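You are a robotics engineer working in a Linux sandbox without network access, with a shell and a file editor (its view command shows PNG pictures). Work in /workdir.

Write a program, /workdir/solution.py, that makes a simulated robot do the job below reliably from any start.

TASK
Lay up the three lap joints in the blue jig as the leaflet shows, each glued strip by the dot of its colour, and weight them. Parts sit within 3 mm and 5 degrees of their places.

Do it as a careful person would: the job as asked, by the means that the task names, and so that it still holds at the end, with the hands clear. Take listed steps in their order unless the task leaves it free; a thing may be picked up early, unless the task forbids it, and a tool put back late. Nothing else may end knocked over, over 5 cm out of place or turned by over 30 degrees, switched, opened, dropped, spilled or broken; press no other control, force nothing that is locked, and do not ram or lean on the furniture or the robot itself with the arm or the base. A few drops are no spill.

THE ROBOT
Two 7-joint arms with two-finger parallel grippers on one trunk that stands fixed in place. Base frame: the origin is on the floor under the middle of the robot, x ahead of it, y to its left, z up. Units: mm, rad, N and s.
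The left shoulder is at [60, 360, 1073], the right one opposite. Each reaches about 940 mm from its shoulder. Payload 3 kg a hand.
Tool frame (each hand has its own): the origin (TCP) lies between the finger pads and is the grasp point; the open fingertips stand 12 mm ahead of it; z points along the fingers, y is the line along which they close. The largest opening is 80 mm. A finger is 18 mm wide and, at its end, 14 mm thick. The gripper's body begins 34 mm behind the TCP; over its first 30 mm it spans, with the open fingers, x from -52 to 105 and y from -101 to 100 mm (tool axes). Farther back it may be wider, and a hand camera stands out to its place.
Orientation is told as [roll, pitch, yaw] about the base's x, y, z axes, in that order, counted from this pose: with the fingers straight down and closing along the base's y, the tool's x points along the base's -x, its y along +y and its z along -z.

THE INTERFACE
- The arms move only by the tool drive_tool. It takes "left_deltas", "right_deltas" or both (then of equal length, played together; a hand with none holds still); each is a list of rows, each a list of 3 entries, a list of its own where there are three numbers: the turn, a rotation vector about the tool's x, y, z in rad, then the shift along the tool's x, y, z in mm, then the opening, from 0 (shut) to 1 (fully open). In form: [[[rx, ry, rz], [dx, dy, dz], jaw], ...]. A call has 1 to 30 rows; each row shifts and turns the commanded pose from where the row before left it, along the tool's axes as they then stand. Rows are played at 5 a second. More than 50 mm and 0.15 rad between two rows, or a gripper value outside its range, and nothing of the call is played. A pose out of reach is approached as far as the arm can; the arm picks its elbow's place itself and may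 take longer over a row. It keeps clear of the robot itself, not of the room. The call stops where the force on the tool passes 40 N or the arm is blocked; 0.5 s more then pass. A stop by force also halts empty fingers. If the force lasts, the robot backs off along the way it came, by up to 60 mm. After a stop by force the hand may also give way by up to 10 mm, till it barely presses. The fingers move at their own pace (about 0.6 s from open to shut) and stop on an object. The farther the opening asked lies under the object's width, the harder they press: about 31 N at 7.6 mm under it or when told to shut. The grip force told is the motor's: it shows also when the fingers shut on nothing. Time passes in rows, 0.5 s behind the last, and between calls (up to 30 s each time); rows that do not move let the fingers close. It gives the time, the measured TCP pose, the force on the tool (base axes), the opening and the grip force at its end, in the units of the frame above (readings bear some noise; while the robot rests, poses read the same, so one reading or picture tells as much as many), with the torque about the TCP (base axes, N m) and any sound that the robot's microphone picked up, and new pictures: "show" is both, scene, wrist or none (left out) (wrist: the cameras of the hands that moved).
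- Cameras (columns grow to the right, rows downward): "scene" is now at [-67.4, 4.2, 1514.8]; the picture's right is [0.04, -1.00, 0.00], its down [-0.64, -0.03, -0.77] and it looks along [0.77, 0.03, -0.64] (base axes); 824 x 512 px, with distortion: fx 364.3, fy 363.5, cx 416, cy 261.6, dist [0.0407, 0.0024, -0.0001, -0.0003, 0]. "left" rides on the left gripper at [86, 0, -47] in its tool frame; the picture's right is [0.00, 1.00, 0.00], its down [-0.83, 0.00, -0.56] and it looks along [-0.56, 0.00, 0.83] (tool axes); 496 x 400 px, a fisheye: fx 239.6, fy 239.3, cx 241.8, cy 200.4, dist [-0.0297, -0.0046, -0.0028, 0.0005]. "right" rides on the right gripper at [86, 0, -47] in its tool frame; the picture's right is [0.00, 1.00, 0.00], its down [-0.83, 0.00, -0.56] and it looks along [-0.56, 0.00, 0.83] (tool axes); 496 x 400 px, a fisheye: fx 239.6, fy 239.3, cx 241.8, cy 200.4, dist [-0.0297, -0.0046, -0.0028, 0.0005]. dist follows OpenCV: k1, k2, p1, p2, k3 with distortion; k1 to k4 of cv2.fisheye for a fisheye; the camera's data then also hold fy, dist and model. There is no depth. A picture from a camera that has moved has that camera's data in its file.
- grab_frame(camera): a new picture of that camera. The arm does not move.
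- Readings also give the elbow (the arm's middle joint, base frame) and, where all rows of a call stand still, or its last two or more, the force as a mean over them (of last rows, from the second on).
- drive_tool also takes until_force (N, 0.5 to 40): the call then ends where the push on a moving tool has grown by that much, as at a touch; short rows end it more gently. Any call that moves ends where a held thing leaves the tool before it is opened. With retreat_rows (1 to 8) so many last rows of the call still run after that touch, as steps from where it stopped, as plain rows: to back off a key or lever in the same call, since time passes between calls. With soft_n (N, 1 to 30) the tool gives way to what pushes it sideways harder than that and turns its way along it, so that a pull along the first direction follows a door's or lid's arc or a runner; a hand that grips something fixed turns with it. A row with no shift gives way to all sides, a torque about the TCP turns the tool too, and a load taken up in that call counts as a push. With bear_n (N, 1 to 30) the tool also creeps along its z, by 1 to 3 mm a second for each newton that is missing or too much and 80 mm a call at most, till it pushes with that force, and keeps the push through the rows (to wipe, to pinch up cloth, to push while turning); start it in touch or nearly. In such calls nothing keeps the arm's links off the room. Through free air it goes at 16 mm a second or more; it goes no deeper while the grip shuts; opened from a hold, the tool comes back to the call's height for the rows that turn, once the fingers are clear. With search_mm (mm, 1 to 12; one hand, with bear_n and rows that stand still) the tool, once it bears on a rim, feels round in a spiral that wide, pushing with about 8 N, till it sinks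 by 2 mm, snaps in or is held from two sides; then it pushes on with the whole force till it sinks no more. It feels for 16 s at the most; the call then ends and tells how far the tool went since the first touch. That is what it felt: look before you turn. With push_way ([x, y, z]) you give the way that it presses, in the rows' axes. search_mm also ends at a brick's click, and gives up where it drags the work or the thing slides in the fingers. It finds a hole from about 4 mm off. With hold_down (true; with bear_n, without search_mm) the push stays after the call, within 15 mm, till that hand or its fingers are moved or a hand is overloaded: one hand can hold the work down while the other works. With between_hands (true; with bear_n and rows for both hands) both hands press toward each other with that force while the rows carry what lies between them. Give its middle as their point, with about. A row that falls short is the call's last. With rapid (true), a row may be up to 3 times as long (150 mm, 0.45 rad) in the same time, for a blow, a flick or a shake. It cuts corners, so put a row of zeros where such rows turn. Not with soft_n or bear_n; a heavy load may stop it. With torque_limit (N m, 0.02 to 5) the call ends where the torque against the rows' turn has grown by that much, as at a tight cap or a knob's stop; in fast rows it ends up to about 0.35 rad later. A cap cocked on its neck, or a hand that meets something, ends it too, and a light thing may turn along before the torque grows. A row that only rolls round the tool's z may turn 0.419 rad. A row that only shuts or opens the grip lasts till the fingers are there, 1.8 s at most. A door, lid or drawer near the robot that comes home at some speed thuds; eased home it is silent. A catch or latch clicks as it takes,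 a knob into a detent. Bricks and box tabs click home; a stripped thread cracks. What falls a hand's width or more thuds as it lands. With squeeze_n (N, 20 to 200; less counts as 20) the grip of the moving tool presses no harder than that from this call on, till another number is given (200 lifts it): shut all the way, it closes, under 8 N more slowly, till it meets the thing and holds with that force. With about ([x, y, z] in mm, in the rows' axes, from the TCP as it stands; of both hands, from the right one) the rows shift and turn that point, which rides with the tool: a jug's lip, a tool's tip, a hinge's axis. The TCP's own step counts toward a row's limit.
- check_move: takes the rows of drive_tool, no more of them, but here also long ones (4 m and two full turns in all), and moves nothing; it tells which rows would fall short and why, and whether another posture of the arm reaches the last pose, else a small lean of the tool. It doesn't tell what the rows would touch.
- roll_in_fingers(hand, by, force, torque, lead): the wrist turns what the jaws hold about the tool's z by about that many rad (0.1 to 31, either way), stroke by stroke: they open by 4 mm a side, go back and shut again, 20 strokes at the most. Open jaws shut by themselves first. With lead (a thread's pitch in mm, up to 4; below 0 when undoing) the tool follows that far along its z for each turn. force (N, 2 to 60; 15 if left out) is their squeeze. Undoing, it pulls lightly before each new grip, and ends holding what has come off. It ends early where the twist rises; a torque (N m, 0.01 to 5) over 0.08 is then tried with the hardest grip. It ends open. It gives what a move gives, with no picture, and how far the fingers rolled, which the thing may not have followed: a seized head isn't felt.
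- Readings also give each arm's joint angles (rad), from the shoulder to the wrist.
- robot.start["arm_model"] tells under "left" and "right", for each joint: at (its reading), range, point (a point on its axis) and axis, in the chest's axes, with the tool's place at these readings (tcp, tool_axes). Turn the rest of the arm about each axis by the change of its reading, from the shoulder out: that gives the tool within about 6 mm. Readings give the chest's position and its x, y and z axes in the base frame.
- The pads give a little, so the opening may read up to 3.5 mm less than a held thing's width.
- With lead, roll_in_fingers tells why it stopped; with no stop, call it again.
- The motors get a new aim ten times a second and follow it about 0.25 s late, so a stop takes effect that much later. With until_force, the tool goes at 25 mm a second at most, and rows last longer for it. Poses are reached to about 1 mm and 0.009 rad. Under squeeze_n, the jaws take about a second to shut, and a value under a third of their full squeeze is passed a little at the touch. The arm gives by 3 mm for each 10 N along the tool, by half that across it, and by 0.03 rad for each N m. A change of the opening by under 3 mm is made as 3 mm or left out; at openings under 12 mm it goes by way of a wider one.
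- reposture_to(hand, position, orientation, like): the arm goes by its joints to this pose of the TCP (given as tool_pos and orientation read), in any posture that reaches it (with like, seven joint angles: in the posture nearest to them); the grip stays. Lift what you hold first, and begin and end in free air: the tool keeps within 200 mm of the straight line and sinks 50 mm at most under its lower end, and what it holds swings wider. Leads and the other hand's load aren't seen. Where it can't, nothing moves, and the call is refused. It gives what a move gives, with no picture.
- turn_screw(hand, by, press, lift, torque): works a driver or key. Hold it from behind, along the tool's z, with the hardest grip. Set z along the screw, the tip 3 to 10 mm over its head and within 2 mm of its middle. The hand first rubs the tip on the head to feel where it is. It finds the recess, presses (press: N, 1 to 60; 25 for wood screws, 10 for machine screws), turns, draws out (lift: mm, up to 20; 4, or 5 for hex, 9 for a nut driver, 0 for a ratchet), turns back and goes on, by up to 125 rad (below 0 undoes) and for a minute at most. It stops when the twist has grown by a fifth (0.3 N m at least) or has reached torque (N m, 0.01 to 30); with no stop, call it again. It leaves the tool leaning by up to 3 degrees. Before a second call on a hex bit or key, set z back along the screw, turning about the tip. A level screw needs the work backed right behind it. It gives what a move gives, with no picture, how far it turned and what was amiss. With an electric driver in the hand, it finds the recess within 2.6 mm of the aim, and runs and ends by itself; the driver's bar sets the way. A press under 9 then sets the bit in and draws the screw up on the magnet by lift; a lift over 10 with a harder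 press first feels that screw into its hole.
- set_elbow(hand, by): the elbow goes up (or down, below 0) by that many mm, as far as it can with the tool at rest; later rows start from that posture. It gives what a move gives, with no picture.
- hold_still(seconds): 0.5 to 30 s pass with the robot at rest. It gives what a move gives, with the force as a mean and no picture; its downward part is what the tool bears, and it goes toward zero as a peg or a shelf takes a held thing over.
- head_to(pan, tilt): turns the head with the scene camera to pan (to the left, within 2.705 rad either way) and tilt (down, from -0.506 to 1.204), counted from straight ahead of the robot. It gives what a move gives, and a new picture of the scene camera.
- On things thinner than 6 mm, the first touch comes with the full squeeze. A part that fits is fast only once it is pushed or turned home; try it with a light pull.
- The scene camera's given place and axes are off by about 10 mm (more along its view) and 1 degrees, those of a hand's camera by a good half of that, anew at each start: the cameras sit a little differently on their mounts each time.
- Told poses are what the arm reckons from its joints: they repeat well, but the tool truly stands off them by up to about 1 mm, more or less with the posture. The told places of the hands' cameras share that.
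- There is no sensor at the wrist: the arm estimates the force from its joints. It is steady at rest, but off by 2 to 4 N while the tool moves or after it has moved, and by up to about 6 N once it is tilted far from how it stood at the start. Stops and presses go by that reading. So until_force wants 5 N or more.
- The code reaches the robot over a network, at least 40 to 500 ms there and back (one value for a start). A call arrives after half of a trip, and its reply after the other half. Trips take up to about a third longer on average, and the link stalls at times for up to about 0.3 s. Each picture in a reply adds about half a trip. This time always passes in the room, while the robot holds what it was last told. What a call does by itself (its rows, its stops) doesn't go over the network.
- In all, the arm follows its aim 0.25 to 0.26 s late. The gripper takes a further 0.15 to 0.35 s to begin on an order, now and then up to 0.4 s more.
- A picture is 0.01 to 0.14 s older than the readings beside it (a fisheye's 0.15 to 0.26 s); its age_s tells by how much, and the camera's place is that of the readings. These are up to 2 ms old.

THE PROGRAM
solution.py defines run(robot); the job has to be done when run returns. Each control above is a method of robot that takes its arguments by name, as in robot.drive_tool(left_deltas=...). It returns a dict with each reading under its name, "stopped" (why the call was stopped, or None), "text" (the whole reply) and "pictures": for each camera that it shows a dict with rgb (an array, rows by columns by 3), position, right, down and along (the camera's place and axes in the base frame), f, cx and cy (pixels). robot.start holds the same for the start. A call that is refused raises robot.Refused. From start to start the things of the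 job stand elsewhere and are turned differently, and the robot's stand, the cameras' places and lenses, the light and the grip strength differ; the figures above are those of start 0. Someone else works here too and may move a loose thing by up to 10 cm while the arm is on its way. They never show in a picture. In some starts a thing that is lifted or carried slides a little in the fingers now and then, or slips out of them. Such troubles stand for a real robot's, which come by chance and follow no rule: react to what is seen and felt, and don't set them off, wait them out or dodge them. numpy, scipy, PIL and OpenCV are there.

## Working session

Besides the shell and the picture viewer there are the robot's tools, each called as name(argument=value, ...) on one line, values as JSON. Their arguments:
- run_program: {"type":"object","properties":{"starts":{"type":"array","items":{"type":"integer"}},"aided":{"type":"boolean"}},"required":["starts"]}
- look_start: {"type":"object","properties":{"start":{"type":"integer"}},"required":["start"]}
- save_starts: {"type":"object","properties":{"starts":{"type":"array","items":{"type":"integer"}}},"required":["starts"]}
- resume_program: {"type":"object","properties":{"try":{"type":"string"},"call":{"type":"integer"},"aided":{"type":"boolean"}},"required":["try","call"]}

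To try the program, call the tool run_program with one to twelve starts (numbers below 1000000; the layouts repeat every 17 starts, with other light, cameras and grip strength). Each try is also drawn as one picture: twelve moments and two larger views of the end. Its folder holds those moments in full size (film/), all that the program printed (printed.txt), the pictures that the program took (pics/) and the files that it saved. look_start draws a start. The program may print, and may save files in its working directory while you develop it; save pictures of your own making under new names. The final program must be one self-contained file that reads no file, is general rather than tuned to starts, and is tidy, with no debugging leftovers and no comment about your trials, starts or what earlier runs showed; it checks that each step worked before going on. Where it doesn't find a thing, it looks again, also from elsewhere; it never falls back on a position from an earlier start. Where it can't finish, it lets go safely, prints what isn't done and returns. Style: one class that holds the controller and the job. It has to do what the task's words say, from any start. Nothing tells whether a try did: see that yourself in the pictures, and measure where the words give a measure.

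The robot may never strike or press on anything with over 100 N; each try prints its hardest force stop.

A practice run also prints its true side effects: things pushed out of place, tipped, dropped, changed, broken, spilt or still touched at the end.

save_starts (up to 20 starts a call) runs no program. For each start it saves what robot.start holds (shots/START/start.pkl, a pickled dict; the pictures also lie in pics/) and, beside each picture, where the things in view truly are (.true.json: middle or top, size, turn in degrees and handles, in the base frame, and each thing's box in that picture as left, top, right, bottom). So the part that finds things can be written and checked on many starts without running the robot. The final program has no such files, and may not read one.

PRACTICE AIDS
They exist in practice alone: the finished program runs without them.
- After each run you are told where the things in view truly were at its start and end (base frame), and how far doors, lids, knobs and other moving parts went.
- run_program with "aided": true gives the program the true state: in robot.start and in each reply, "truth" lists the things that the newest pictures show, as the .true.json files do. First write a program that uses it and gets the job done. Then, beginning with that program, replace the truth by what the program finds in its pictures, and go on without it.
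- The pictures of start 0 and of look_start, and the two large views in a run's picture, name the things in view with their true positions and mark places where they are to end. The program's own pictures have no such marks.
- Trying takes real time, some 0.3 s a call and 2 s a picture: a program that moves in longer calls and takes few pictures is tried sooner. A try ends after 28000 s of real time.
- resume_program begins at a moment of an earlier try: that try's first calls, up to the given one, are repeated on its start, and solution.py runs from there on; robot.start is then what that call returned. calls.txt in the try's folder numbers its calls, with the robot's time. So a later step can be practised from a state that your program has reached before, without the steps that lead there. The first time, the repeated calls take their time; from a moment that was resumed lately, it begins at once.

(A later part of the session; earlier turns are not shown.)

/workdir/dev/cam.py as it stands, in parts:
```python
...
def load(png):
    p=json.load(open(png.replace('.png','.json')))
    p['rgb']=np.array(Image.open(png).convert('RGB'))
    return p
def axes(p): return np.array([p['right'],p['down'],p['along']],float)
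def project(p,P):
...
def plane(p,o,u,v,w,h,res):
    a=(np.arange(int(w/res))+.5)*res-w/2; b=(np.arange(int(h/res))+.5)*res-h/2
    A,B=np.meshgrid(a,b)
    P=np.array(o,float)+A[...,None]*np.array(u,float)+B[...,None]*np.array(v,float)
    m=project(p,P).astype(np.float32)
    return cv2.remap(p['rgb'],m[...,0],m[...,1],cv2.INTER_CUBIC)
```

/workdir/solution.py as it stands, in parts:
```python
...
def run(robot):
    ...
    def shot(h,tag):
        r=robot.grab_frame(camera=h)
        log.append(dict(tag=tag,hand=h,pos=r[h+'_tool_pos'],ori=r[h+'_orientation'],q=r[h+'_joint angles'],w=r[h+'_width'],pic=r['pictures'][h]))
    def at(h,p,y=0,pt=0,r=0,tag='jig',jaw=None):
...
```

run_program(starts=[7], aided=true)

```text
start 7: the program crashed; ended at 5 s after 3 calls; force stops 0; side effects: none; picture: runs/004_start7/film.png
truly, at the start (base frame, mm): bonding jig middle [710.0, 0.0, 864.0], turned -90.0 degrees; glued aluminium strip middle [767.0, 233.0, 847.0], turned -98.0 degrees; spacer disc middle [691.0, -235.0, 847.0], turned -95.0 degrees; plain aluminium strip middle [783.0, 351.0, 847.0], turned -98.0 degrees; plunger weight middle [757.0, -241.0, 873.0], turned -95.0 degrees; glued copper strip middle [668.0, 367.0, 847.0], turned -98.0 degrees; spacer disc middle [686.0, -290.0, 847.0], turned -95.0 degrees; plain copper strip middle [709.0, 241.0, 847.0], turned -98.0 degrees; plunger weight middle [752.0, -295.0, 873.0], turned -95.0 degrees; glued laminate strip middle [725.0, 359.0, 847.0], turned -98.0 degrees; spacer disc middle [682.0, -345.0, 847.0], turned -95.0 degrees; plain laminate strip middle [652.0, 248.0, 847.0], turned -98.0 degrees; plunger weight middle [747.0, -350.0, 873.0], turned -95.0 degrees; guide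 bar middle [626.0, -285.0, 851.0], turned -95.0 degrees; parts board middle [682.0, -290.0, 853.0], turned -95.0 degrees; parts board middle [711.0, 301.0, 838.0], turned -98.0 degrees
truly, at the end (base frame, mm): bonding jig middle [710.0, 0.0, 864.0], turned -90.0 degrees; glued aluminium strip middle [767.0, 233.0, 847.0], turned -98.0 degrees; spacer disc middle [691.0, -235.0, 847.0], turned -95.0 degrees; plain aluminium strip middle [783.0, 351.0, 847.0], turned -98.0 degrees; plunger weight middle [757.0, -241.0, 873.0], turned -95.0 degrees; glued copper strip middle [668.0, 367.0, 847.0], turned -98.0 degrees; spacer disc middle [686.0, -290.0, 847.0], turned -95.0 degrees; plain copper strip middle [709.0, 241.0, 847.0], turned -98.0 degrees; plunger weight middle [752.0, -295.0, 873.0], turned -95.0 degrees; glued laminate strip middle [725.0, 359.0, 847.0], turned -98.0 degrees; spacer disc middle [682.0, -345.0, 847.0], turned -95.0 degrees; plain laminate strip middle [652.0, 248.0, 847.0], turned -98.0 degrees; plunger weight middle [747.0, -350.0, 873.0], turned -95.0 degrees; guide bar middle [626.0, -285.0, 851.0], turned -95.0 degrees; leaflet middle [970.0, 42.0, 963.0], turned -90.0 degrees; parts board middle [682.0, -290.0, 853.0], turned -95.0 degrees
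right at [ 450.1 -450.2 1150.1] [0.004, -0.002, 0.002] err [ 0.1 -0.2  0.1] F [0.4, 1.0, 0.0] w 79.9 t 2.3
left at [ 6.4990e+02 -1.0000e-01  1.0004e+03] [0.002, 0.002, 0.001] err [-0.1 -0.1  0.4] F [0.6, 0.4, 1.5] w 79.9 t 4.5
Traceback (most recent call last):
  File "solution.py", line 41, in run
    at(L,[650,0,1000]); at(L,[700,0,960],0,.2); at(L,[640,0,930],0,0); at(L,[640,70,930],0,0); at(L,[640,-70,930],0,0)
    ~~^^^^^^^^^^^^^^^^
  File "solution.py", line 38, in at
    b.go(h,p,Rot.from_euler('z',y).as_matrix()@ori(r,pt,0),jaw); shot(h,tag)
                                                                 ~~~~^^^^^^^
  File "solution.py", line 36, in shot
    log.append(dict(tag=tag,hand=h,pos=r[h+'_tool_pos'],ori=r[h+'_orientation'],q=r[h+'_joint angles'],w=r[h+'_width'],pic=r['pictures'][h]))
                                       ~^^^^^^^^^^^^^^^
KeyError: 'left_tool_pos'
```

```bash
cd /workdir; python3 - <<'EOF'
s=open('solution.py').read()
s=s.replace("        r=robot.grab_frame(camera=h)\n","        r=b.last=robot.hold_still(seconds=.5); r['pictures']=robot.grab_frame(camera=h)['pictures']\n")
open('solution.py','w').write(s)
EOF
```

```text
(no output)
```

run_program(starts=[7], aided=true)

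```text
start 7: the program ran to its end; ended at 171 s after 130 calls; force stops 0; side effects: none; picture: runs/005_start7/film.png
truly, at the start (base frame, mm): bonding jig middle [710.0, 0.0, 864.0], turned -90.0 degrees; glued aluminium strip middle [767.0, 233.0, 847.0], turned -98.0 degrees; spacer disc middle [691.0, -235.0, 847.0], turned -95.0 degrees; plain aluminium strip middle [783.0, 351.0, 847.0], turned -98.0 degrees; plunger weight middle [757.0, -241.0, 873.0], turned -95.0 degrees; glued copper strip middle [668.0, 367.0, 847.0], turned -98.0 degrees; spacer disc middle [686.0, -290.0, 847.0], turned -95.0 degrees; plain copper strip middle [709.0, 241.0, 847.0], turned -98.0 degrees; plunger weight middle [752.0, -295.0, 873.0], turned -95.0 degrees; glued laminate strip middle [725.0, 359.0, 847.0], turned -98.0 degrees; spacer disc middle [682.0, -345.0, 847.0], turned -95.0 degrees; plain laminate strip middle [652.0, 248.0, 847.0], turned -98.0 degrees; plunger weight middle [747.0, -350.0, 873.0], turned -95.0 degrees; guide bar middle [626.0, -285.0, 851.0], turned -95.0 degrees; parts board middle [682.0, -290.0, 853.0], turned -95.0 degrees; parts board middle [711.0, 301.0, 838.0], turned -98.0 degrees
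truly, at the end (base frame, mm): bonding jig middle [710.0, 0.0, 864.0], turned -90.0 degrees; glued aluminium strip middle [767.0, 233.0, 847.0], turned -98.0 degrees; spacer disc middle [691.0, -235.0, 847.0], turned -95.0 degrees; plain aluminium strip middle [783.0, 351.0, 847.0], turned -98.0 degrees; glued copper strip middle [668.0, 367.0, 847.0], turned -98.0 degrees; spacer disc middle [686.0, -290.0, 847.0], turned -95.0 degrees; plain copper strip middle [709.0, 241.0, 847.0], turned -98.0 degrees; glued laminate strip middle [725.0, 359.0, 847.0], turned -98.0 degrees; spacer disc middle [682.0, -345.0, 847.0], turned -95.0 degrees; plain laminate strip middle [652.0, 248.0, 847.0], turned -98.0 degrees; plunger weight middle [747.0, -350.0, 873.0], turned -95.0 degrees; guide bar middle [626.0, -285.0, 851.0], turned -95.0 degrees; parts board middle [711.0, 301.0, 838.0], turned -98.0 degrees; parts board middle [682.0, -290.0, 853.0], turned -95.0 degrees
truly, parts that move: second island drawer slides from 0 (shut) to 360 (open) mm: 0 at the start, 0 to 0 on the way, 0 at the end
t [724.2 439.8 949.9] [0.0, 0.0, -1.709] err [-0.8 -0.2 -0.1] F [0.7, 0.1, -1.5] w 79.9 t 85.4
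left at [ 520.7  200.  1098.4] [0.007, -0.003, 0.002] err [ 0.7  0.  -1.6] F [0.5, 0.7, -1.2] w 79.9 t 90.7
right at [ 659.6 -292.1 1000.9] [-0.002, 0.101, -0.002] err [-0.4 -2.1  0.9] F [1.1, 0.9, -0.1] w 79.9 t 93.7
right at [ 680.1 -289.6  939.1] [-0.002, 0.099, 0.0] err [ 0.1  0.4 -0.9] F [-0.5, -0.5, -0.4] w 79.9 t 97.5
right at [ 600.2 -288.9  900.8] [0.002, -0.002, 0.0] err [0.2 1.1 0.8] F [0.3, 0.4, 0.4] w 79.9 t 100.6
right at [ 560.  -290.5  869.5] [0.002, -0.007, -0.002] err [ 0.  -0.5 -0.5] F [0.0, 0.8, 0.4] w 79.9 t 103.7
right at [ 559.6 -289.9  959.6] [0.002, 0.002, -0.002] err [-0.4  0.1 -0.4] F [0.3, 0.0, -0.7] w 79.9 t 107.0
right at [ 681.4 -378.9  951.1] [0.0, 0.003, 1.489] err [1.4 1.1 1.1] F [1.3, 1.3, 0.0] w 79.9 t 112.0
right at [ 679.5 -440.1  880.3] [0.0, 0.002, 1.485] err [-0.5 -0.1  0.3] F [-0.4, 0.6, 0.3] w 79.9 t 115.3
right at [ 679.8 -400.6  980. ] [0.002, -0.003, 1.477] err [-0.2 -0.6  0. ] F [1.5, 0.5, -0.3] w 79.9 t 118.6
right at [ 6.999e+02 -8.000e-01  9.609e+02] [-0.002, 0.303, 1.569] err [-0.1 -0.8  0.9] F [0.2, -0.4, 0.8] w 79.9 t 123.0
right at [700.6 -59.7 929.9] [-0.002, 0.002, 1.567] err [ 0.6  0.3 -0.1] F [-0.3, -0.1, -0.4] w 79.9 t 127.1
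right at [655.5 -69.7 900.2] [0.0, -0.005, 1.567] err [0.5 0.3 0.2] F [0.0, 0.8, 0.1] w 79.9 t 130.3
right at [709.4 -70.3 900.1] [0.002, -0.005, 1.576] err [-0.6 -0.3  0.1] F [-0.3, -0.9, -0.1] w 79.9 t 134.2
right at [709.8 -70.1 959.8] [0.0, 0.004, 1.567] err [-0.2 -0.1 -0.2] F [1.3, 0.3, 0.0] w 79.9 t 137.3
right at [ 6.4980e+02 -8.0000e-01  1.0004e+03] [0.002, -0.005, -0.003] err [-0.2 -0.8  0.4] F [1.1, -0.7, -0.6] w 79.9 t 142.3
right at [6.405e+02 9.000e-01 9.307e+02] [-0.005, 0.002, 0.0] err [0.5 0.9 0.7] F [0.5, -0.7, 0.7] w 79.9 t 145.4
right at [639.5 -70.7 929.5] [0.005, 0.002, 0.002] err [-0.5 -0.7 -0.5] F [0.1, 1.2, 0.0] w 79.9 t 148.5
right at [ 520.  -198.4 1049.9] [0.004, -0.002, -0.005] err [ 0.   1.6 -0.1] F [0.2, -0.2, -0.6] w 79.9 t 153.1
left at [ 519.7  149.6 1050.6] [0.002, 0.004, 0.002] err [-0.3 -0.4  0.6] F [0.6, 1.6, -0.2] w 25.2 t 154.4
right at [ 519.3 -121.3 1078.9] [-0.002, -0.899, 1.567] err [-0.7 -1.3 -1.1] F [1.2, 0.3, -0.2] w 79.9 t 158.6
left at [ 520.5  150.3 1050.4] [-0.003, -0.003, -1.578] err [0.5 0.3 0.4] F [0.6, 0.2, -0.9] w 25.2 t 163.6
left at [ 520.   150.  1050.6] [-0.005, 0.004, 3.14] err [0.  0.  0.6] F [0.3, 0.3, -0.3] w 25.2 t 168.7
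```

```bash
cd /workdir; ls runs/005_start7; python3 -c "
import sys,glob; sys.path.insert(0,'dev')
from cam import *
L=pickle.load(open('runs/005_start7/log.pkl','rb'))
for i,l in enumerate(L): print(i,l['tag'],l['hand'],l['pos'],l['ori'],l['w'])
def sheet(ix,f,s=1,n=4):
    w,h=int(496*s),int(400*s)
    o=Image.new('RGB',(w*n,h*((len(ix)+n-1)//n)))
    for k,i in enumerate(ix): o.paste(Image.fromarray(L[i]['pic']['rgb']).rotate(180).resize((w,h),Image.LANCZOS),((k%n)*w,(k//n)*h))
    o.save(f)
sheet([1,5,6,9,15,17,19,21,24,26,28,29,32,39,40,41],'dev/a.png')
"
```

```text
calls.txt
film
film.png
log.pkl
pics
printed.txt
solution.py
0 jig left [650.0, -0.2, 1000.5] [0.0, 0.0, 0.0] 79.9
1 jig left [699.8, 0.2, 960.0] [0.003, 0.199, -0.002] 79.9
2 jig left [640.3, -0.1, 930.6] [-0.004, 0.002, 0.007] 79.9
3 jig left [639.9, 70.3, 929.7] [0.003, 0.0, -0.003] 79.9
4 jig left [639.8, -70.4, 930.2] [-0.002, 0.0, -0.002] 79.9
5 jig left [600.5, 0.0, 900.1] [0.002, -0.148, -0.002] 79.9
6 jig left [699.5, 0.4, 960.3] [0.002, 0.297, -1.567] 79.9
7 jig left [700.1, 58.1, 929.4] [0.0, 0.004, -1.571] 79.9
8 jig left [654.8, 71.3, 900.2] [0.002, -0.005, -1.573] 79.9
9 jig left [710.2, 69.9, 899.9] [0.0, 0.004, -1.562] 79.9
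10 jig left [760.2, 70.1, 899.9] [-0.002, -0.005, -1.572] 79.9
11 jig left [710.0, 69.9, 939.8] [0.003, 0.004, -1.571] 79.9
12 jig left [689.8, -40.1, 940.4] [0.002, 0.002, -1.571] 79.9
13 jig left [689.7, 0.3, 959.4] [-0.004, -0.007, -2.597] 79.9
14 jig left [690.1, 0.4, 960.1] [-0.002, 0.0, 1.595] 79.9
15 strips left [690.2, 1.4, 959.7] [-0.002, 0.003, 1.588] 79.9
16 strips left [690.2, 1.4, 959.7] [-0.002, 0.003, 1.588] 79.9
17 strips left [690.2, 1.4, 959.7] [-0.002, 0.003, 1.588] 79.9
18 strips left [690.2, 1.4, 959.7] [-0.002, 0.003, 1.588] 79.9
19 strips left [708.8, 241.1, 900.5] [0.0, 0.0, -1.707] 79.9
20 strips left [725.3, 359.4, 899.5] [0.0, -0.002, -1.71] 79.9
21 strips left [725.3, 440.0, 875.3] [0.0, -0.002, -1.71] 79.9
22 strips left [724.2, 439.5, 949.5] [0.0, -0.002, -1.71] 79.9
23 hw right [659.5, -292.1, 1001.0] [-0.002, 0.101, -0.002] 79.9
24 hw right [680.0, -289.7, 939.2] [-0.002, 0.101, 0.0] 79.9
25 hw right [600.1, -289.3, 900.0] [0.002, 0.002, 0.0] 79.9
26 hw right [560.2, -290.4, 869.8] [0.002, -0.005, -0.002] 79.9
27 hw right [560.1, -289.7, 960.4] [0.002, 0.002, -0.002] 79.9
28 hw right [681.1, -378.9, 950.9] [0.0, 0.004, 1.485] 79.9
29 hw right [679.5, -440.2, 879.4] [0.0, 0.004, 1.485] 79.9
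30 hw right [679.7, -400.8, 979.9] [0.002, -0.005, 1.477] 79.9
31 jig right [700.5, 0.2, 960.4] [-0.003, 0.3, 1.571] 79.9
32 jig right [700.6, -59.5, 930.0] [-0.002, 0.004, 1.567] 79.9
33 jig right [655.5, -69.6, 900.0] [0.0, -0.005, 1.567] 79.9
34 jig right [709.4, -70.3, 900.1] [0.002, -0.005, 1.576] 79.9
35 jig right [709.7, -70.0, 959.6] [0.002, 0.004, 1.567] 79.9
36 jig right [649.9, -0.8, 1000.3] [0.002, -0.005, 0.002] 79.9
37 jig right [640.5, 0.8, 930.4] [-0.007, 0.002, 0.002] 79.9
38 jig right [639.6, -70.6, 929.4] [0.002, 0.004, 0.002] 79.9
39 hand right [519.4, -121.3, 1079.0] [-0.002, -0.899, 1.567] 79.9
40 hand right [519.4, -121.2, 1079.0] [-0.002, -0.899, 1.567] 79.9
41 hand right [519.4, -121.1, 1079.0] [-0.002, -0.899, 1.567] 79.9
```

View /workdir/dev/a.png

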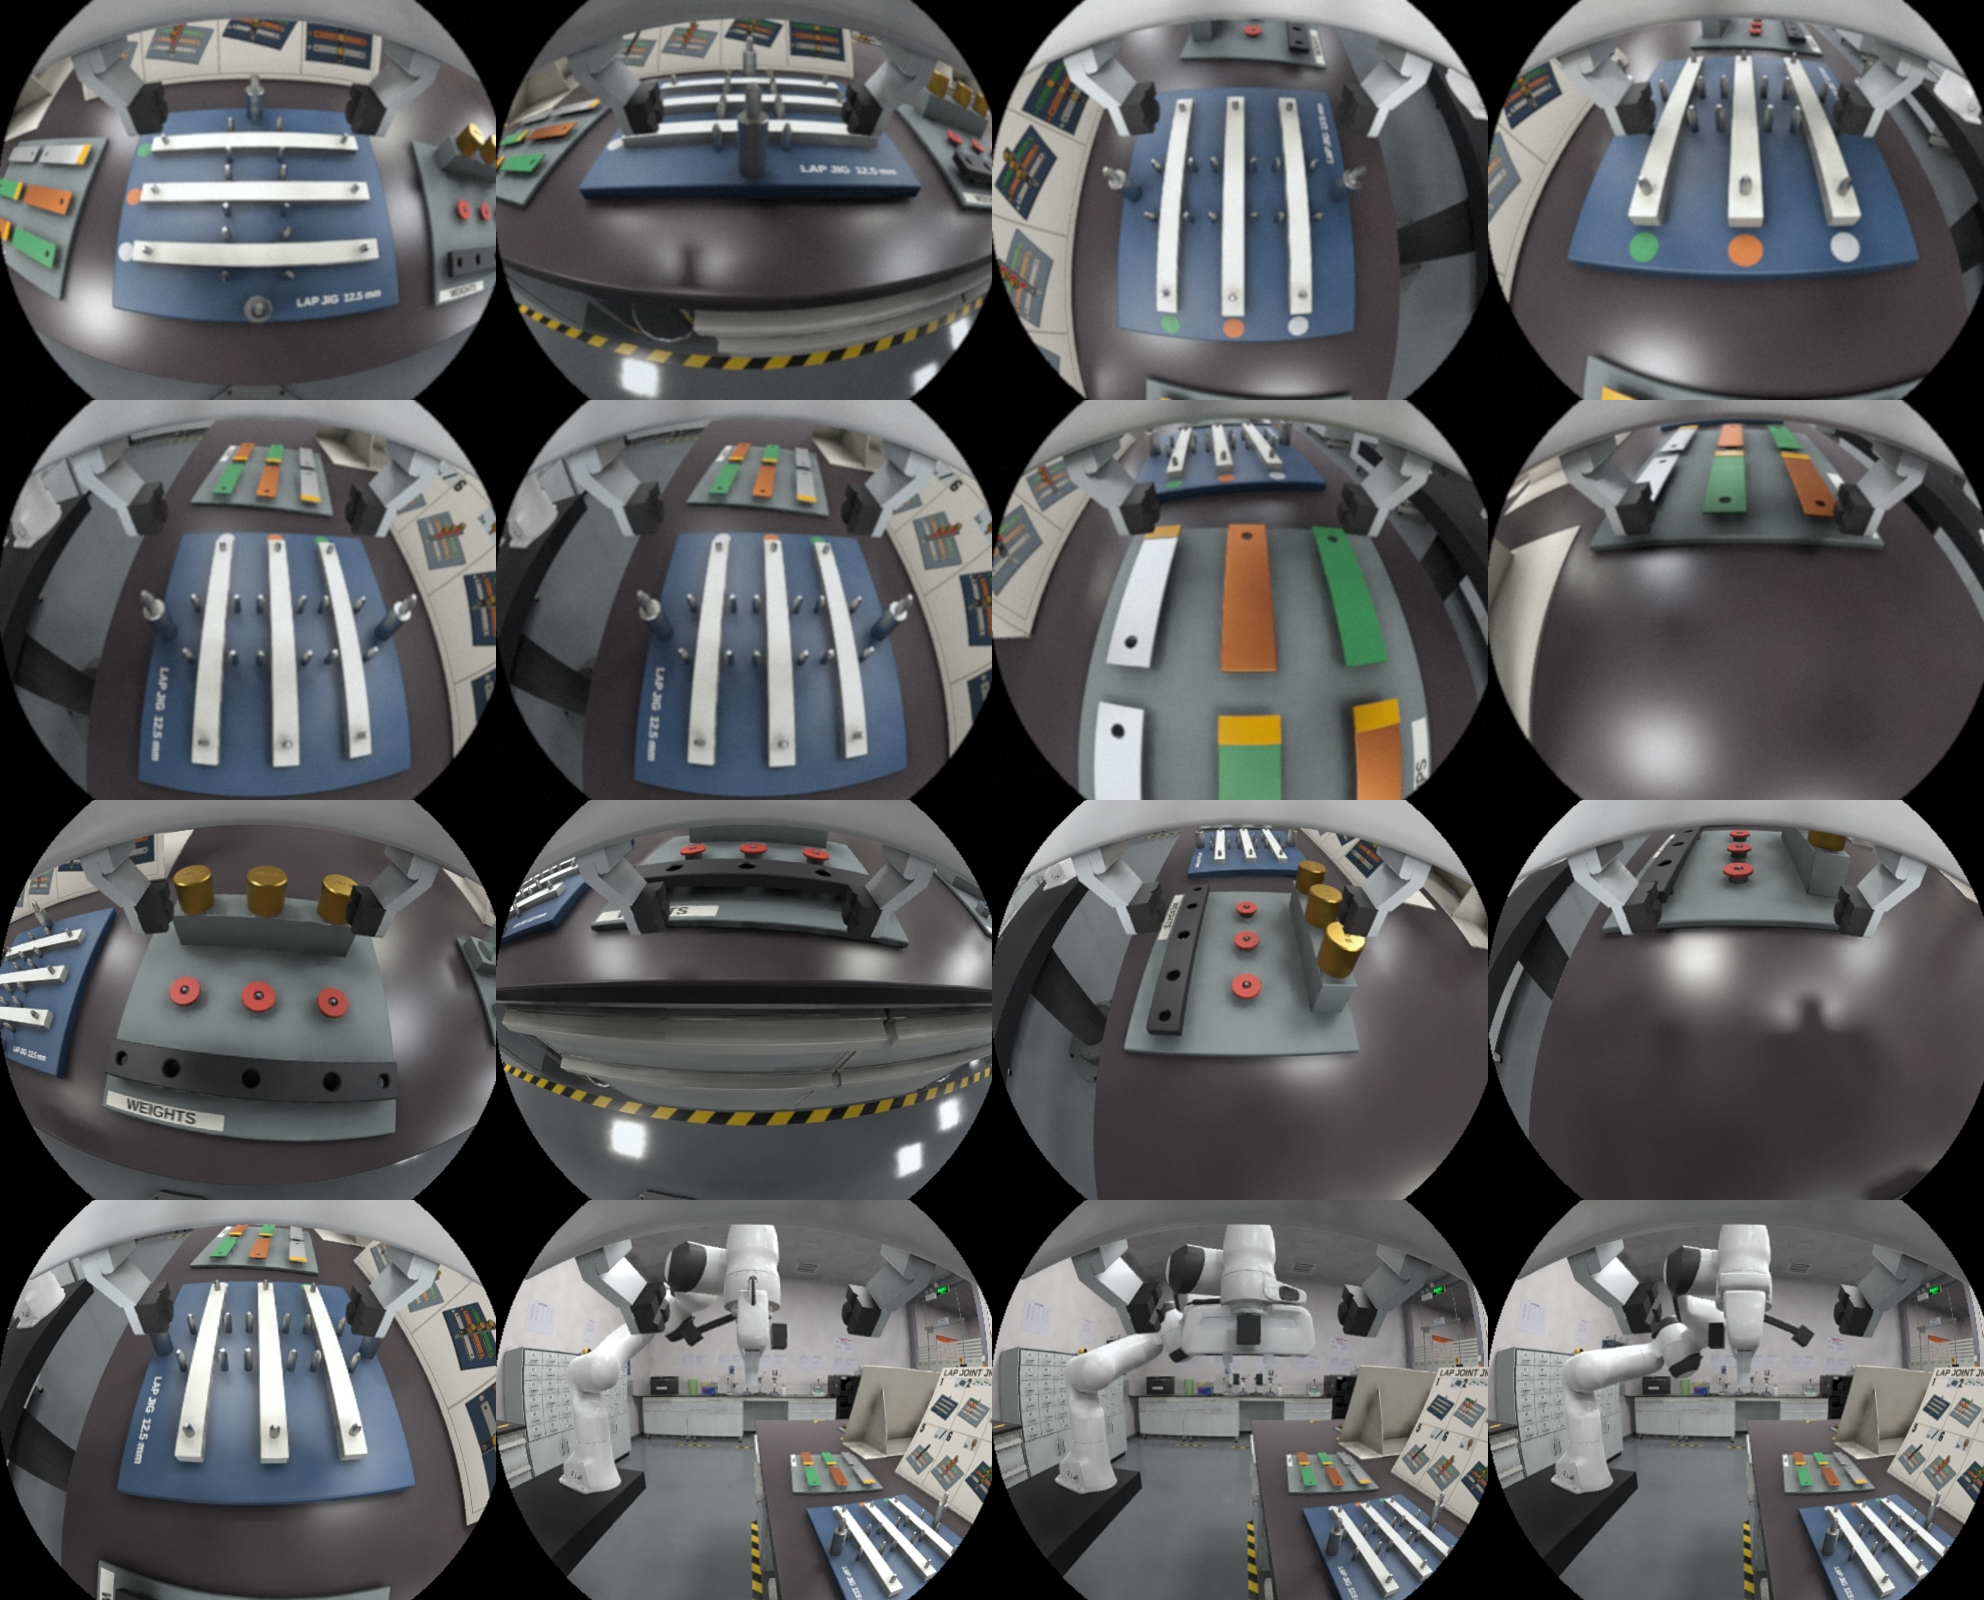

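```bash
cd /workdir; python3 -c "
import sys,glob; sys.path.insert(0,'dev')
from cam import *
L=pickle.load(open('runs/005_start7/log.pkl','rb'))
ims=[]
for i in (39,40,41):
    o=np.array(L[i]['other'][0])
    im=plane(L[i]['pic'],o+[0,0,70],[1,0,0],[0,0,-1],260,200,.4).copy()
    for x in range(-120,121,20):
        cv2.line(im,(int((x+130)/.4),0),(int((x+130)/.4),500),(255,255,0) if x else (255,0,0),1) if x%40==0 else None
    for z in range(-20,161,20):
        cv2.line(im,(0,int((170-z)/.4)),(650,int((170-z)/.4)),(0,255,255) if z else (255,0,0),1) if z%40==0 else None
    ims.append(im)
Image.fromarray(np.hstack(ims)).save('dev/a.png')
"
```

```text
(no output)
```

View /workdir/dev/a.png

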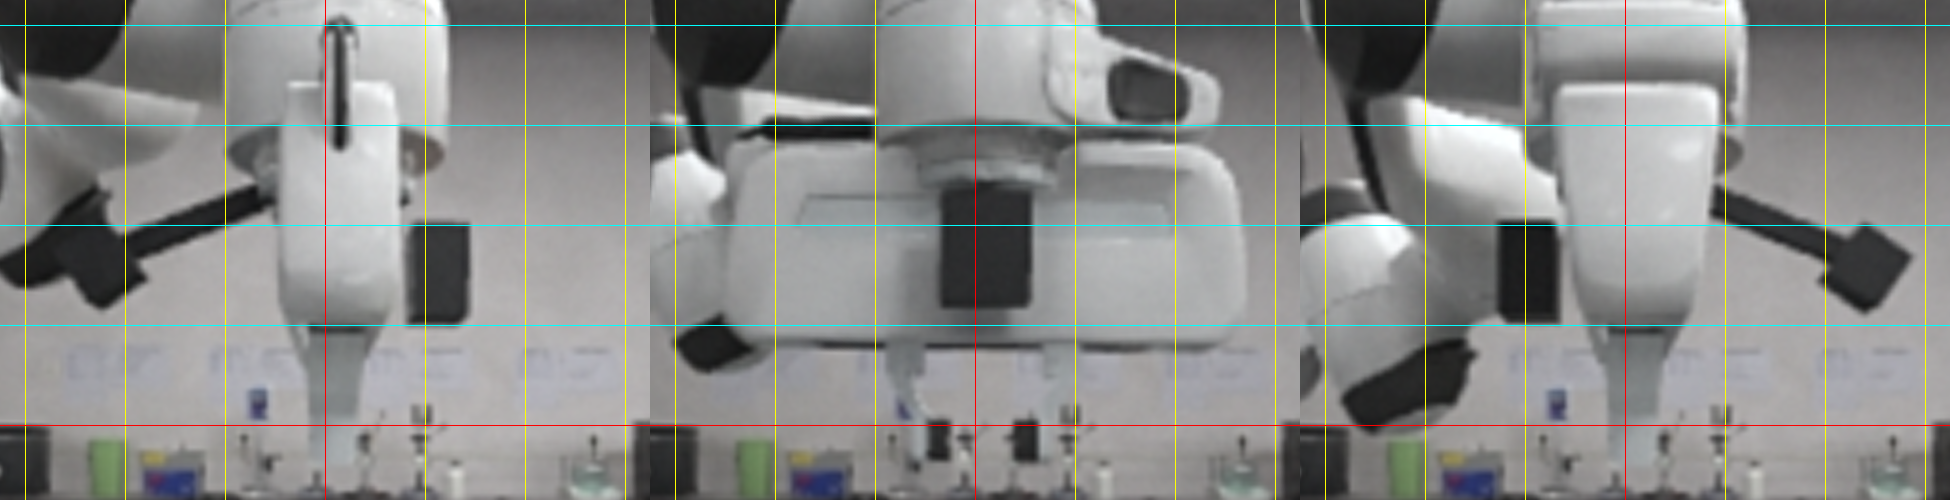

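```bash
cd /workdir; cat >> dev/cam.py <<'EOF'
def grid(im,w,h,res,st=20):
    im=im.copy()
    for x in range(-int(w/2//st)*st,int(w/2)+1,st):
        X=int((x+w/2)/res); cv2.line(im,(X,0),(X,8),(255,255,0),1); cv2.putText(im,str(x),(X-8,20),0,.35,(255,255,0),1)
        for y in range(-int(h/2//st)*st,int(h/2)+1,st):
            cv2.circle(im,(X,int((y+h/2)/res)),1,(255,0,0),-1)
    for y in range(-int(h/2//st)*st,int(h/2)+1,st):
        cv2.putText(im,str(y),(2,int((y+h/2)/res)+4),0,.35,(255,255,0),1)
    return im
EOF
python3 -c "
import sys,glob; sys.path.insert(0,'dev')
from cam import *
L=pickle.load(open('runs/005_start7/log.pkl','rb'))
a=grid(plane(L[6]['pic'],[710,0,852],[0,-1,0],[-1,0,0],260,220,.28),260,220,.28)
b=grid(plane(L[1]['pic'],[710,0,852],[0,-1,0],[-1,0,0],260,220,.28),260,220,.28)
c=grid(plane(L[5]['pic'],[622,0,870],[0,-1,0],[0,0,-1],130,110,.14),130,110,.14,10)
d=grid(plane(L[9]['pic'],[710,82,860],[-1,0,0],[0,0,-1],65,55,.07),65,55,.07,5)
Image.fromarray(np.vstack([np.hstack([a,b]),np.hstack([c,d])])).save('dev/a.png')
"
```

```text
(no output)
```

View /workdir/dev/a.png

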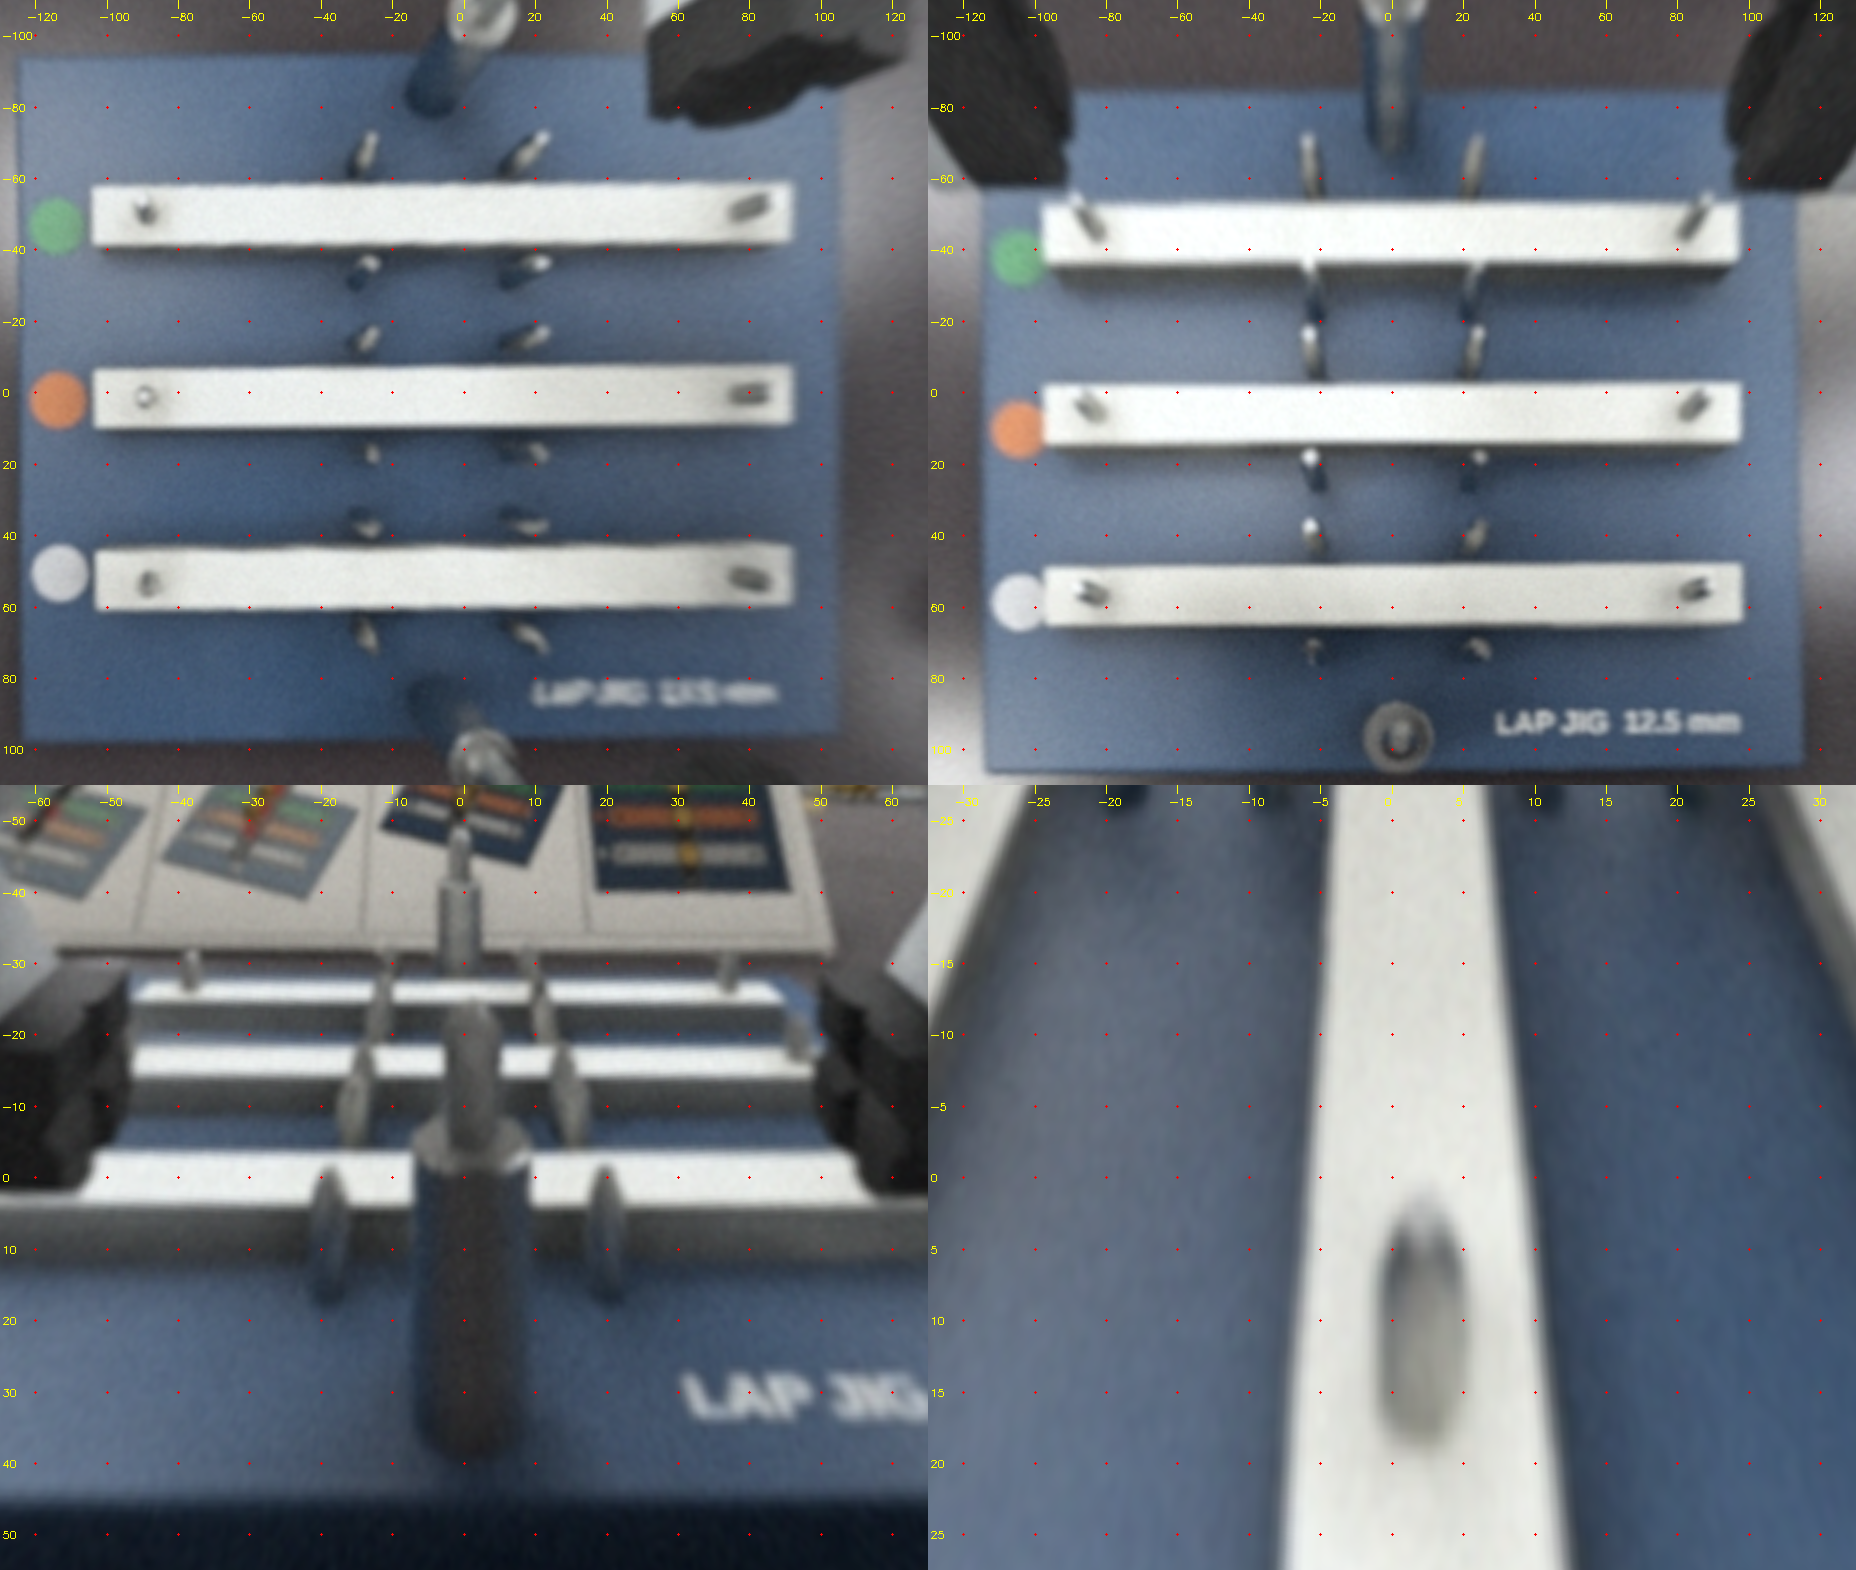

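```bash
cd /workdir; cat > dev/fit1.py <<'EOF'
import sys; sys.path.insert(0,'dev')
from cam import *
from scipy.spatial.transform import Rotation as Rot
from scipy.optimize import least_squares
from scipy.ndimage import gaussian_filter1d
L=pickle.load(open('runs/005_start7/log.pkl','rb'))
R0=np.diag([-1.,1.,-1.])
def ori(r,p,y): return Rot.from_euler('xyz',[r,p,y]).as_matrix()@R0
def fixed(p,he,intr=(0,0,0,0)):
    A=axes(p); U,_,V=np.linalg.svd(A); A=U@V
    q=dict(p); q['position']=np.array(p['position'])+A.T@he[:3]
    A=Rot.from_rotvec(he[3:]).as_matrix().T@A
    q['right'],q['down'],q['along']=A
    q['f']=p['f']*(1+intr[0]); q['fy']=p['fy']*(1+intr[0]+intr[3]); q['cx']=p['cx']+intr[1]; q['cy']=p['cy']+intr[2]
    return q
def rect(cu,cv,a,b,z,st=6,n=None):
    P=[];N=[]
    for s in (1,-1):
        for t in np.linspace(-.93,.93,n[0]): P.append([cu+a*t,cv+s*b,z]); N.append([0,s,0])
        for t in np.linspace(-.6,.6,n[1]): P.append([cu+s*a,cv+b*t,z]); N.append([s,0,0])
    return np.array(P,float),np.array(N,float)
def circ(cu,cv,r,z,n=16):
    a=np.arange(n)*2*np.pi/n; N=np.c_[np.cos(a),np.sin(a),0*a]
    return np.array([cu,cv,z])+r*N,N
def measure(p,P,N,W,reach):
    T=np.cross([0,0,1],N); uv=project(p,P); t=project(p,P+T*.5)-uv; t/=np.linalg.norm(t,axis=1)[:,None]
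    n=np.c_[t[:,1],-t[:,0]]; n*=np.sign(((project(p,P+N*.5)-uv)*n).sum(1))[:,None]
    s=np.arange(-reach-2,reach+2.01,.5); img=p['rgb'].astype(np.float32); prof=0
    for k in (-1,0,1):
        m=(uv[:,None]+n[:,None]*s[None,:,None]+k*t[:,None]).astype(np.float32)
        prof=prof+cv2.remap(img,m[...,0],m[...,1],cv2.INTER_LINEAR)/3
    f=(prof*W[:,None]).sum(2); g=-gaussian_filter1d(f,1.6,axis=1,order=1,mode='nearest')*2
    i=g[:,4:-4].argmax(1)+4; r=np.arange(len(i)); a,b,c=g[r,i-1],g[r,i],g[r,i+1]
    d=s[i]+.5*np.clip((a-c)/(2*(a-2*b+c)-1e-9),-1,1)
    ok=(b>4)&(b>=a)&(b>=c)&(np.hypot(uv[:,0]-248,uv[:,1]-200)<235)&(uv[:,1]>8)&(uv[:,1]<345)
    ok&=~((uv[:,1]>255)&(abs(uv[:,0]-242)>70))
    return uv+n*d[:,None],n,ok
def toworld(P,x,y,yaw,z=830):
    return P@Rot.from_euler('z',yaw).as_matrix().T+[x,y,z]
if __name__=='__main__':
    names='jx jy jyaw rl rw rz pitch pz du dr pa pb bias'.split()
    g0=[710,0,-np.pi/2,96,8,22,50,12,108,8,120,100,0]
    def model(g):
        g=dict(zip(names,g)); out=[]
        for k,w in ((1,[-.5,1,-.5]),(0,[.7,0,-.7]),(-1,[.5,.5,0])):
            out.append(rect(0,k*g['pitch'],g['rl'],g['rw'],g['rz'],n=(24,4))+([.5,.5,0],1))
            out.append(circ(-g['du'],k*g['pitch'],g['dr'],g['pz'])+(w,0))
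        out.append(rect(0,0,g['pa'],g['pb'],g['pz'],n=(16,12))+([-1.5,0,1.5],0))
        P=np.vstack([o[0] for o in out]);N=np.vstack([o[1] for o in out]);W=np.vstack([np.tile(o[2],(len(o[0]),1)) for o in out]);B=np.concatenate([np.full(len(o[0]),o[3]) for o in out])
        return toworld(P,g['jx'],g['jy'],g['jyaw']),toworld(N,0,0,g['jyaw'],0),W,B*g['bias']
    V=[l for i,l in enumerate(L) if l['tag']=='jig' and i!=5]
    ng=len(g0); x=np.r_[g0,np.zeros(20)]; x[ng+1]=0
    def cam(l,x):
        k=ng+(0 if l['hand']=='left' else 10); return fixed(l['pic'],x[k:k+6],x[k+6:k+10])
    for it,reach in enumerate((14,12,8,5,3,2,2)):
        P,N,W,B=model(x[:ng]); M=[measure(cam(l,x),P,N,W,reach) for l in V]
        x0=x.copy()
        def res(x,split=False):
            P,N,W,B=model(x[:ng])
            r=[(((project(cam(l,x),P)-m[0])*m[1]).sum(1)+B)[m[2]] for l,m in zip(V,M)]
            if split: return r
            pr=np.r_[(x[3:ng]-g0[3:])*(30 if it<3 else .01),x[[ng+6,ng+16,ng+9,ng+19]]*(1e4 if it<4 else 1),x[[ng+7,ng+8,ng+17,ng+18]]*(100 if it<4 else .01)]
            return np.concatenate(r+[pr])
        x=least_squares(res,x,loss='soft_l1' if it<3 else 'cauchy',f_scale=max(.3,reach/8),x_scale='jac',max_nfev=15).x
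        print(it,np.round([np.median(abs(r)) for r in res(x,True)],2))
    print(dict(zip(names,np.round(x[:ng],3).tolist()))); print(np.round(x[ng:].reshape(2,10),4))
    pickle.dump(x[ng:].reshape(2,10),open('dev/he7.pkl','wb'))
    # per-view free pose
    P,N,W,B=model(x[:ng])
    for l in V:
        c=cam(l,x); m=measure(c,P,N,W,3)
        f=lambda d:(((project(fixed(c,d),P)-m[0])*m[1]).sum(1)+B)[m[2]]
        s=least_squares(f,np.zeros(6),loss='cauchy',f_scale=.3,x_scale='jac')
        print(l['hand'],l['pos'],l['ori'][2],np.round(axes(c).T@s.x[:3],2),np.round(axes(c).T@s.x[3:]*1000,1),round(np.median(abs(s.fun)),2))
EOF
python3 dev/fit1.py
```

```text
0 [0.3  0.33 0.27 0.26 0.39 0.22 0.23 0.27 0.25 0.28 0.31 0.17 0.28 0.23
 0.28 0.36 0.25 0.24 0.22 0.34 0.51 0.39]
1 [0.27 0.29 0.26 0.28 0.4  0.2  0.22 0.2  0.24 0.36 0.29 0.14 0.33 0.25
 0.24 0.36 0.28 0.27 0.21 0.28 0.68 0.55]
2 [0.25 0.29 0.23 0.25 0.37 0.18 0.19 0.2  0.23 0.33 0.27 0.13 0.3  0.22
 0.25 0.35 0.26 0.26 0.22 0.28 0.57 0.46]
3 [0.19 0.18 0.2  0.23 0.35 0.13 0.15 0.17 0.2  0.24 0.23 0.13 0.19 0.19
 0.2  0.36 0.21 0.21 0.18 0.23 0.27 0.35]
4 [0.19 0.18 0.19 0.21 0.33 0.13 0.16 0.16 0.17 0.2  0.23 0.12 0.21 0.14
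 0.2  0.31 0.19 0.21 0.18 0.24 0.25 0.33]
5 [0.19 0.18 0.18 0.19 0.32 0.12 0.15 0.16 0.18 0.2  0.22 0.12 0.2  0.14
 0.18 0.29 0.19 0.21 0.17 0.23 0.25 0.31]
6 [0.19 0.18 0.18 0.2  0.32 0.12 0.16 0.16 0.17 0.2  0.22 0.11 0.2  0.15
 0.19 0.29 0.19 0.21 0.16 0.24 0.25 0.31]
{'jx': 709.539, 'jy': 0.456, 'jyaw': -1.572, 'rl': 95.899, 'rw': 7.927, 'rz': 23.723, 'pitch': 49.966, 'pz': 13.922, 'du': 107.991, 'dr': 8.043, 'pa': 119.467, 'pb': 99.365, 'bias': 0.202}
[[ 2.8432e+00  4.5300e+00  3.4895e+00 -7.7000e-03 -9.4000e-03  3.8000e-03
  -8.0000e-04  2.9450e-01  2.8540e-01  3.0000e-04]
 [ 2.5386e+00  5.3647e+00  4.6340e-01  3.6000e-03  5.2000e-03 -5.6000e-03
  -4.8000e-03  9.5410e-01  4.3030e-01  1.5000e-03]]
left [650.0, -0.2, 1000.5] 0.0 [0.14 0.57 0.01] [-1.4  0.  -1.9] 0.18
left [699.8, 0.2, 960.0] -0.002 [-0.04 -0.24 -0.44] [ 0.5 -1.   0.2] 0.16
left [640.3, -0.1, 930.6] 0.007 [ 0.17  0.6  -0.03] [-2.7  0.5 -1.2] 0.16
left [639.9, 70.3, 929.7] -0.003 [-0.12  0.83 -0.72] [-4.  -2.9 -0.9] 0.15
left [639.8, -70.4, 930.2] -0.002 [ 0.18 -0.49 -1.3 ] [ 1.4 -3.3  2.2] 0.14
left [699.5, 0.4, 960.3] -1.567 [-0.26  0.26 -0.23] [-1.2 -1.3 -0.7] 0.1
left [700.1, 58.1, 929.4] -1.571 [ 0.06  0.08 -0.24] [-0.4 -0.1 -0.3] 0.11
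left [654.8, 71.3, 900.2] -1.573 [-0.16 -0.25  0.01] [ 0.2 -0.9  0.3] 0.15
left [710.2, 69.9, 899.9] -1.562 [-0.26  0.03  0.13] [-0.4 -1.6  0.1] 0.12
left [760.2, 70.1, 899.9] -1.572 [-0.04  0.26  0.01] [-0.4 -0.5 -0.5] 0.13
left [710.0, 69.9, 939.8] -1.571 [0.13 0.11 0.01] [-0.6 -0.5 -0.1] 0.09
left [689.8, -40.1, 940.4] -1.571 [-0.04 -0.12  0.06] [-0.6 -0.   0. ] 0.1
left [689.7, 0.3, 959.4] -2.597 [0.04 0.34 0.26] [-2.7 -0.4 -0.9] 0.15
left [690.1, 0.4, 960.1] 1.595 [-0.07  0.39  0.25] [-3.  -0.5  0.8] 0.11
right [700.5, 0.2, 960.4] 1.571 [-0.68 -0.27  0.03] [ 0.9 -2.6 -0.8] 0.14
right [700.6, -59.5, 930.0] 1.567 [-0.21  0.45  0.39] [-3.7 -2.9 -0.4] 0.15
right [655.5, -69.6, 900.0] 1.567 [-0.36 -0.06  0.05] [-1.5 -3.1 -0.1] 0.17
right [709.4, -70.3, 900.1] 1.576 [-0.41  0.41  0.46] [-2.1 -3.6 -0.1] 0.22
right [709.7, -70.0, 959.6] 1.567 [-0.74  0.47  0.27] [-4.  -3.7 -1. ] 0.13
right [649.9, -0.8, 1000.3] 0.002 [-0.82  0.72 -0.28] [-1.1 -3.9 -0. ] 0.17
right [640.5, 0.8, 930.4] 0.002 [-0.58  1.37 -0.  ] [-3.9 -1.3 -1.2] 0.17
right [639.6, -70.6, 929.4] 0.002 [-0.1   0.96 -0.98] [-2.5 -4.7 -0.2] 0.16
```

```bash
cd /workdir; cat > dev/m2.py <<'EOF'
import sys; sys.path.insert(0,'dev')
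from fit1 import *
H=pickle.load(open('dev/he7.pkl','rb'))
def C(i):
    h=H[0 if L[i]['hand']=='left' else 1]; return fixed(L[i]['pic'],h[:6],h[6:])
def V(i,o,u,v,w,st,gain=1,n=620):
    im=plane(C(i),o,u,v,w,w,w/n); im=np.clip(im.astype(float)*gain,0,255).astype(np.uint8)[:n,:n]
    if im.shape[0]<n: im=cv2.resize(im,(n,n))
    return grid(im,w,w,w/n,st)
def sheet(ims,f,n=3):
    while len(ims)%n: ims.append(ims[0]*0)
    Image.fromarray(np.vstack([np.hstack(ims[i:i+n]) for i in range(0,len(ims),n)])).save(f)
if __name__=='__main__':
    J=np.array([709.6,0.4,0])
    sheet([V(9,J+[0,81.75,854],[-1,0,0],[0,0,-1],40,2),V(34,J+[0,-81.75,854],[1,0,0],[0,0,-1],40,2),V(3,J+[-50,81.75,854],[0,-1,0],[0,0,-1],40,2),
      V(5,J+[-87,0,870],[0,-1,0],[0,0,-1],70,5,1.6),V(8,J+[-66,22,854],[-1,0,0],[0,0,-1],60,5,1.6),V(8,J+[-87,0,870],[-1,0,0],[0,0,-1],70,5,1.6)],'dev/a.png')
EOF
python3 dev/m2.py
```

```text
(no output)
```

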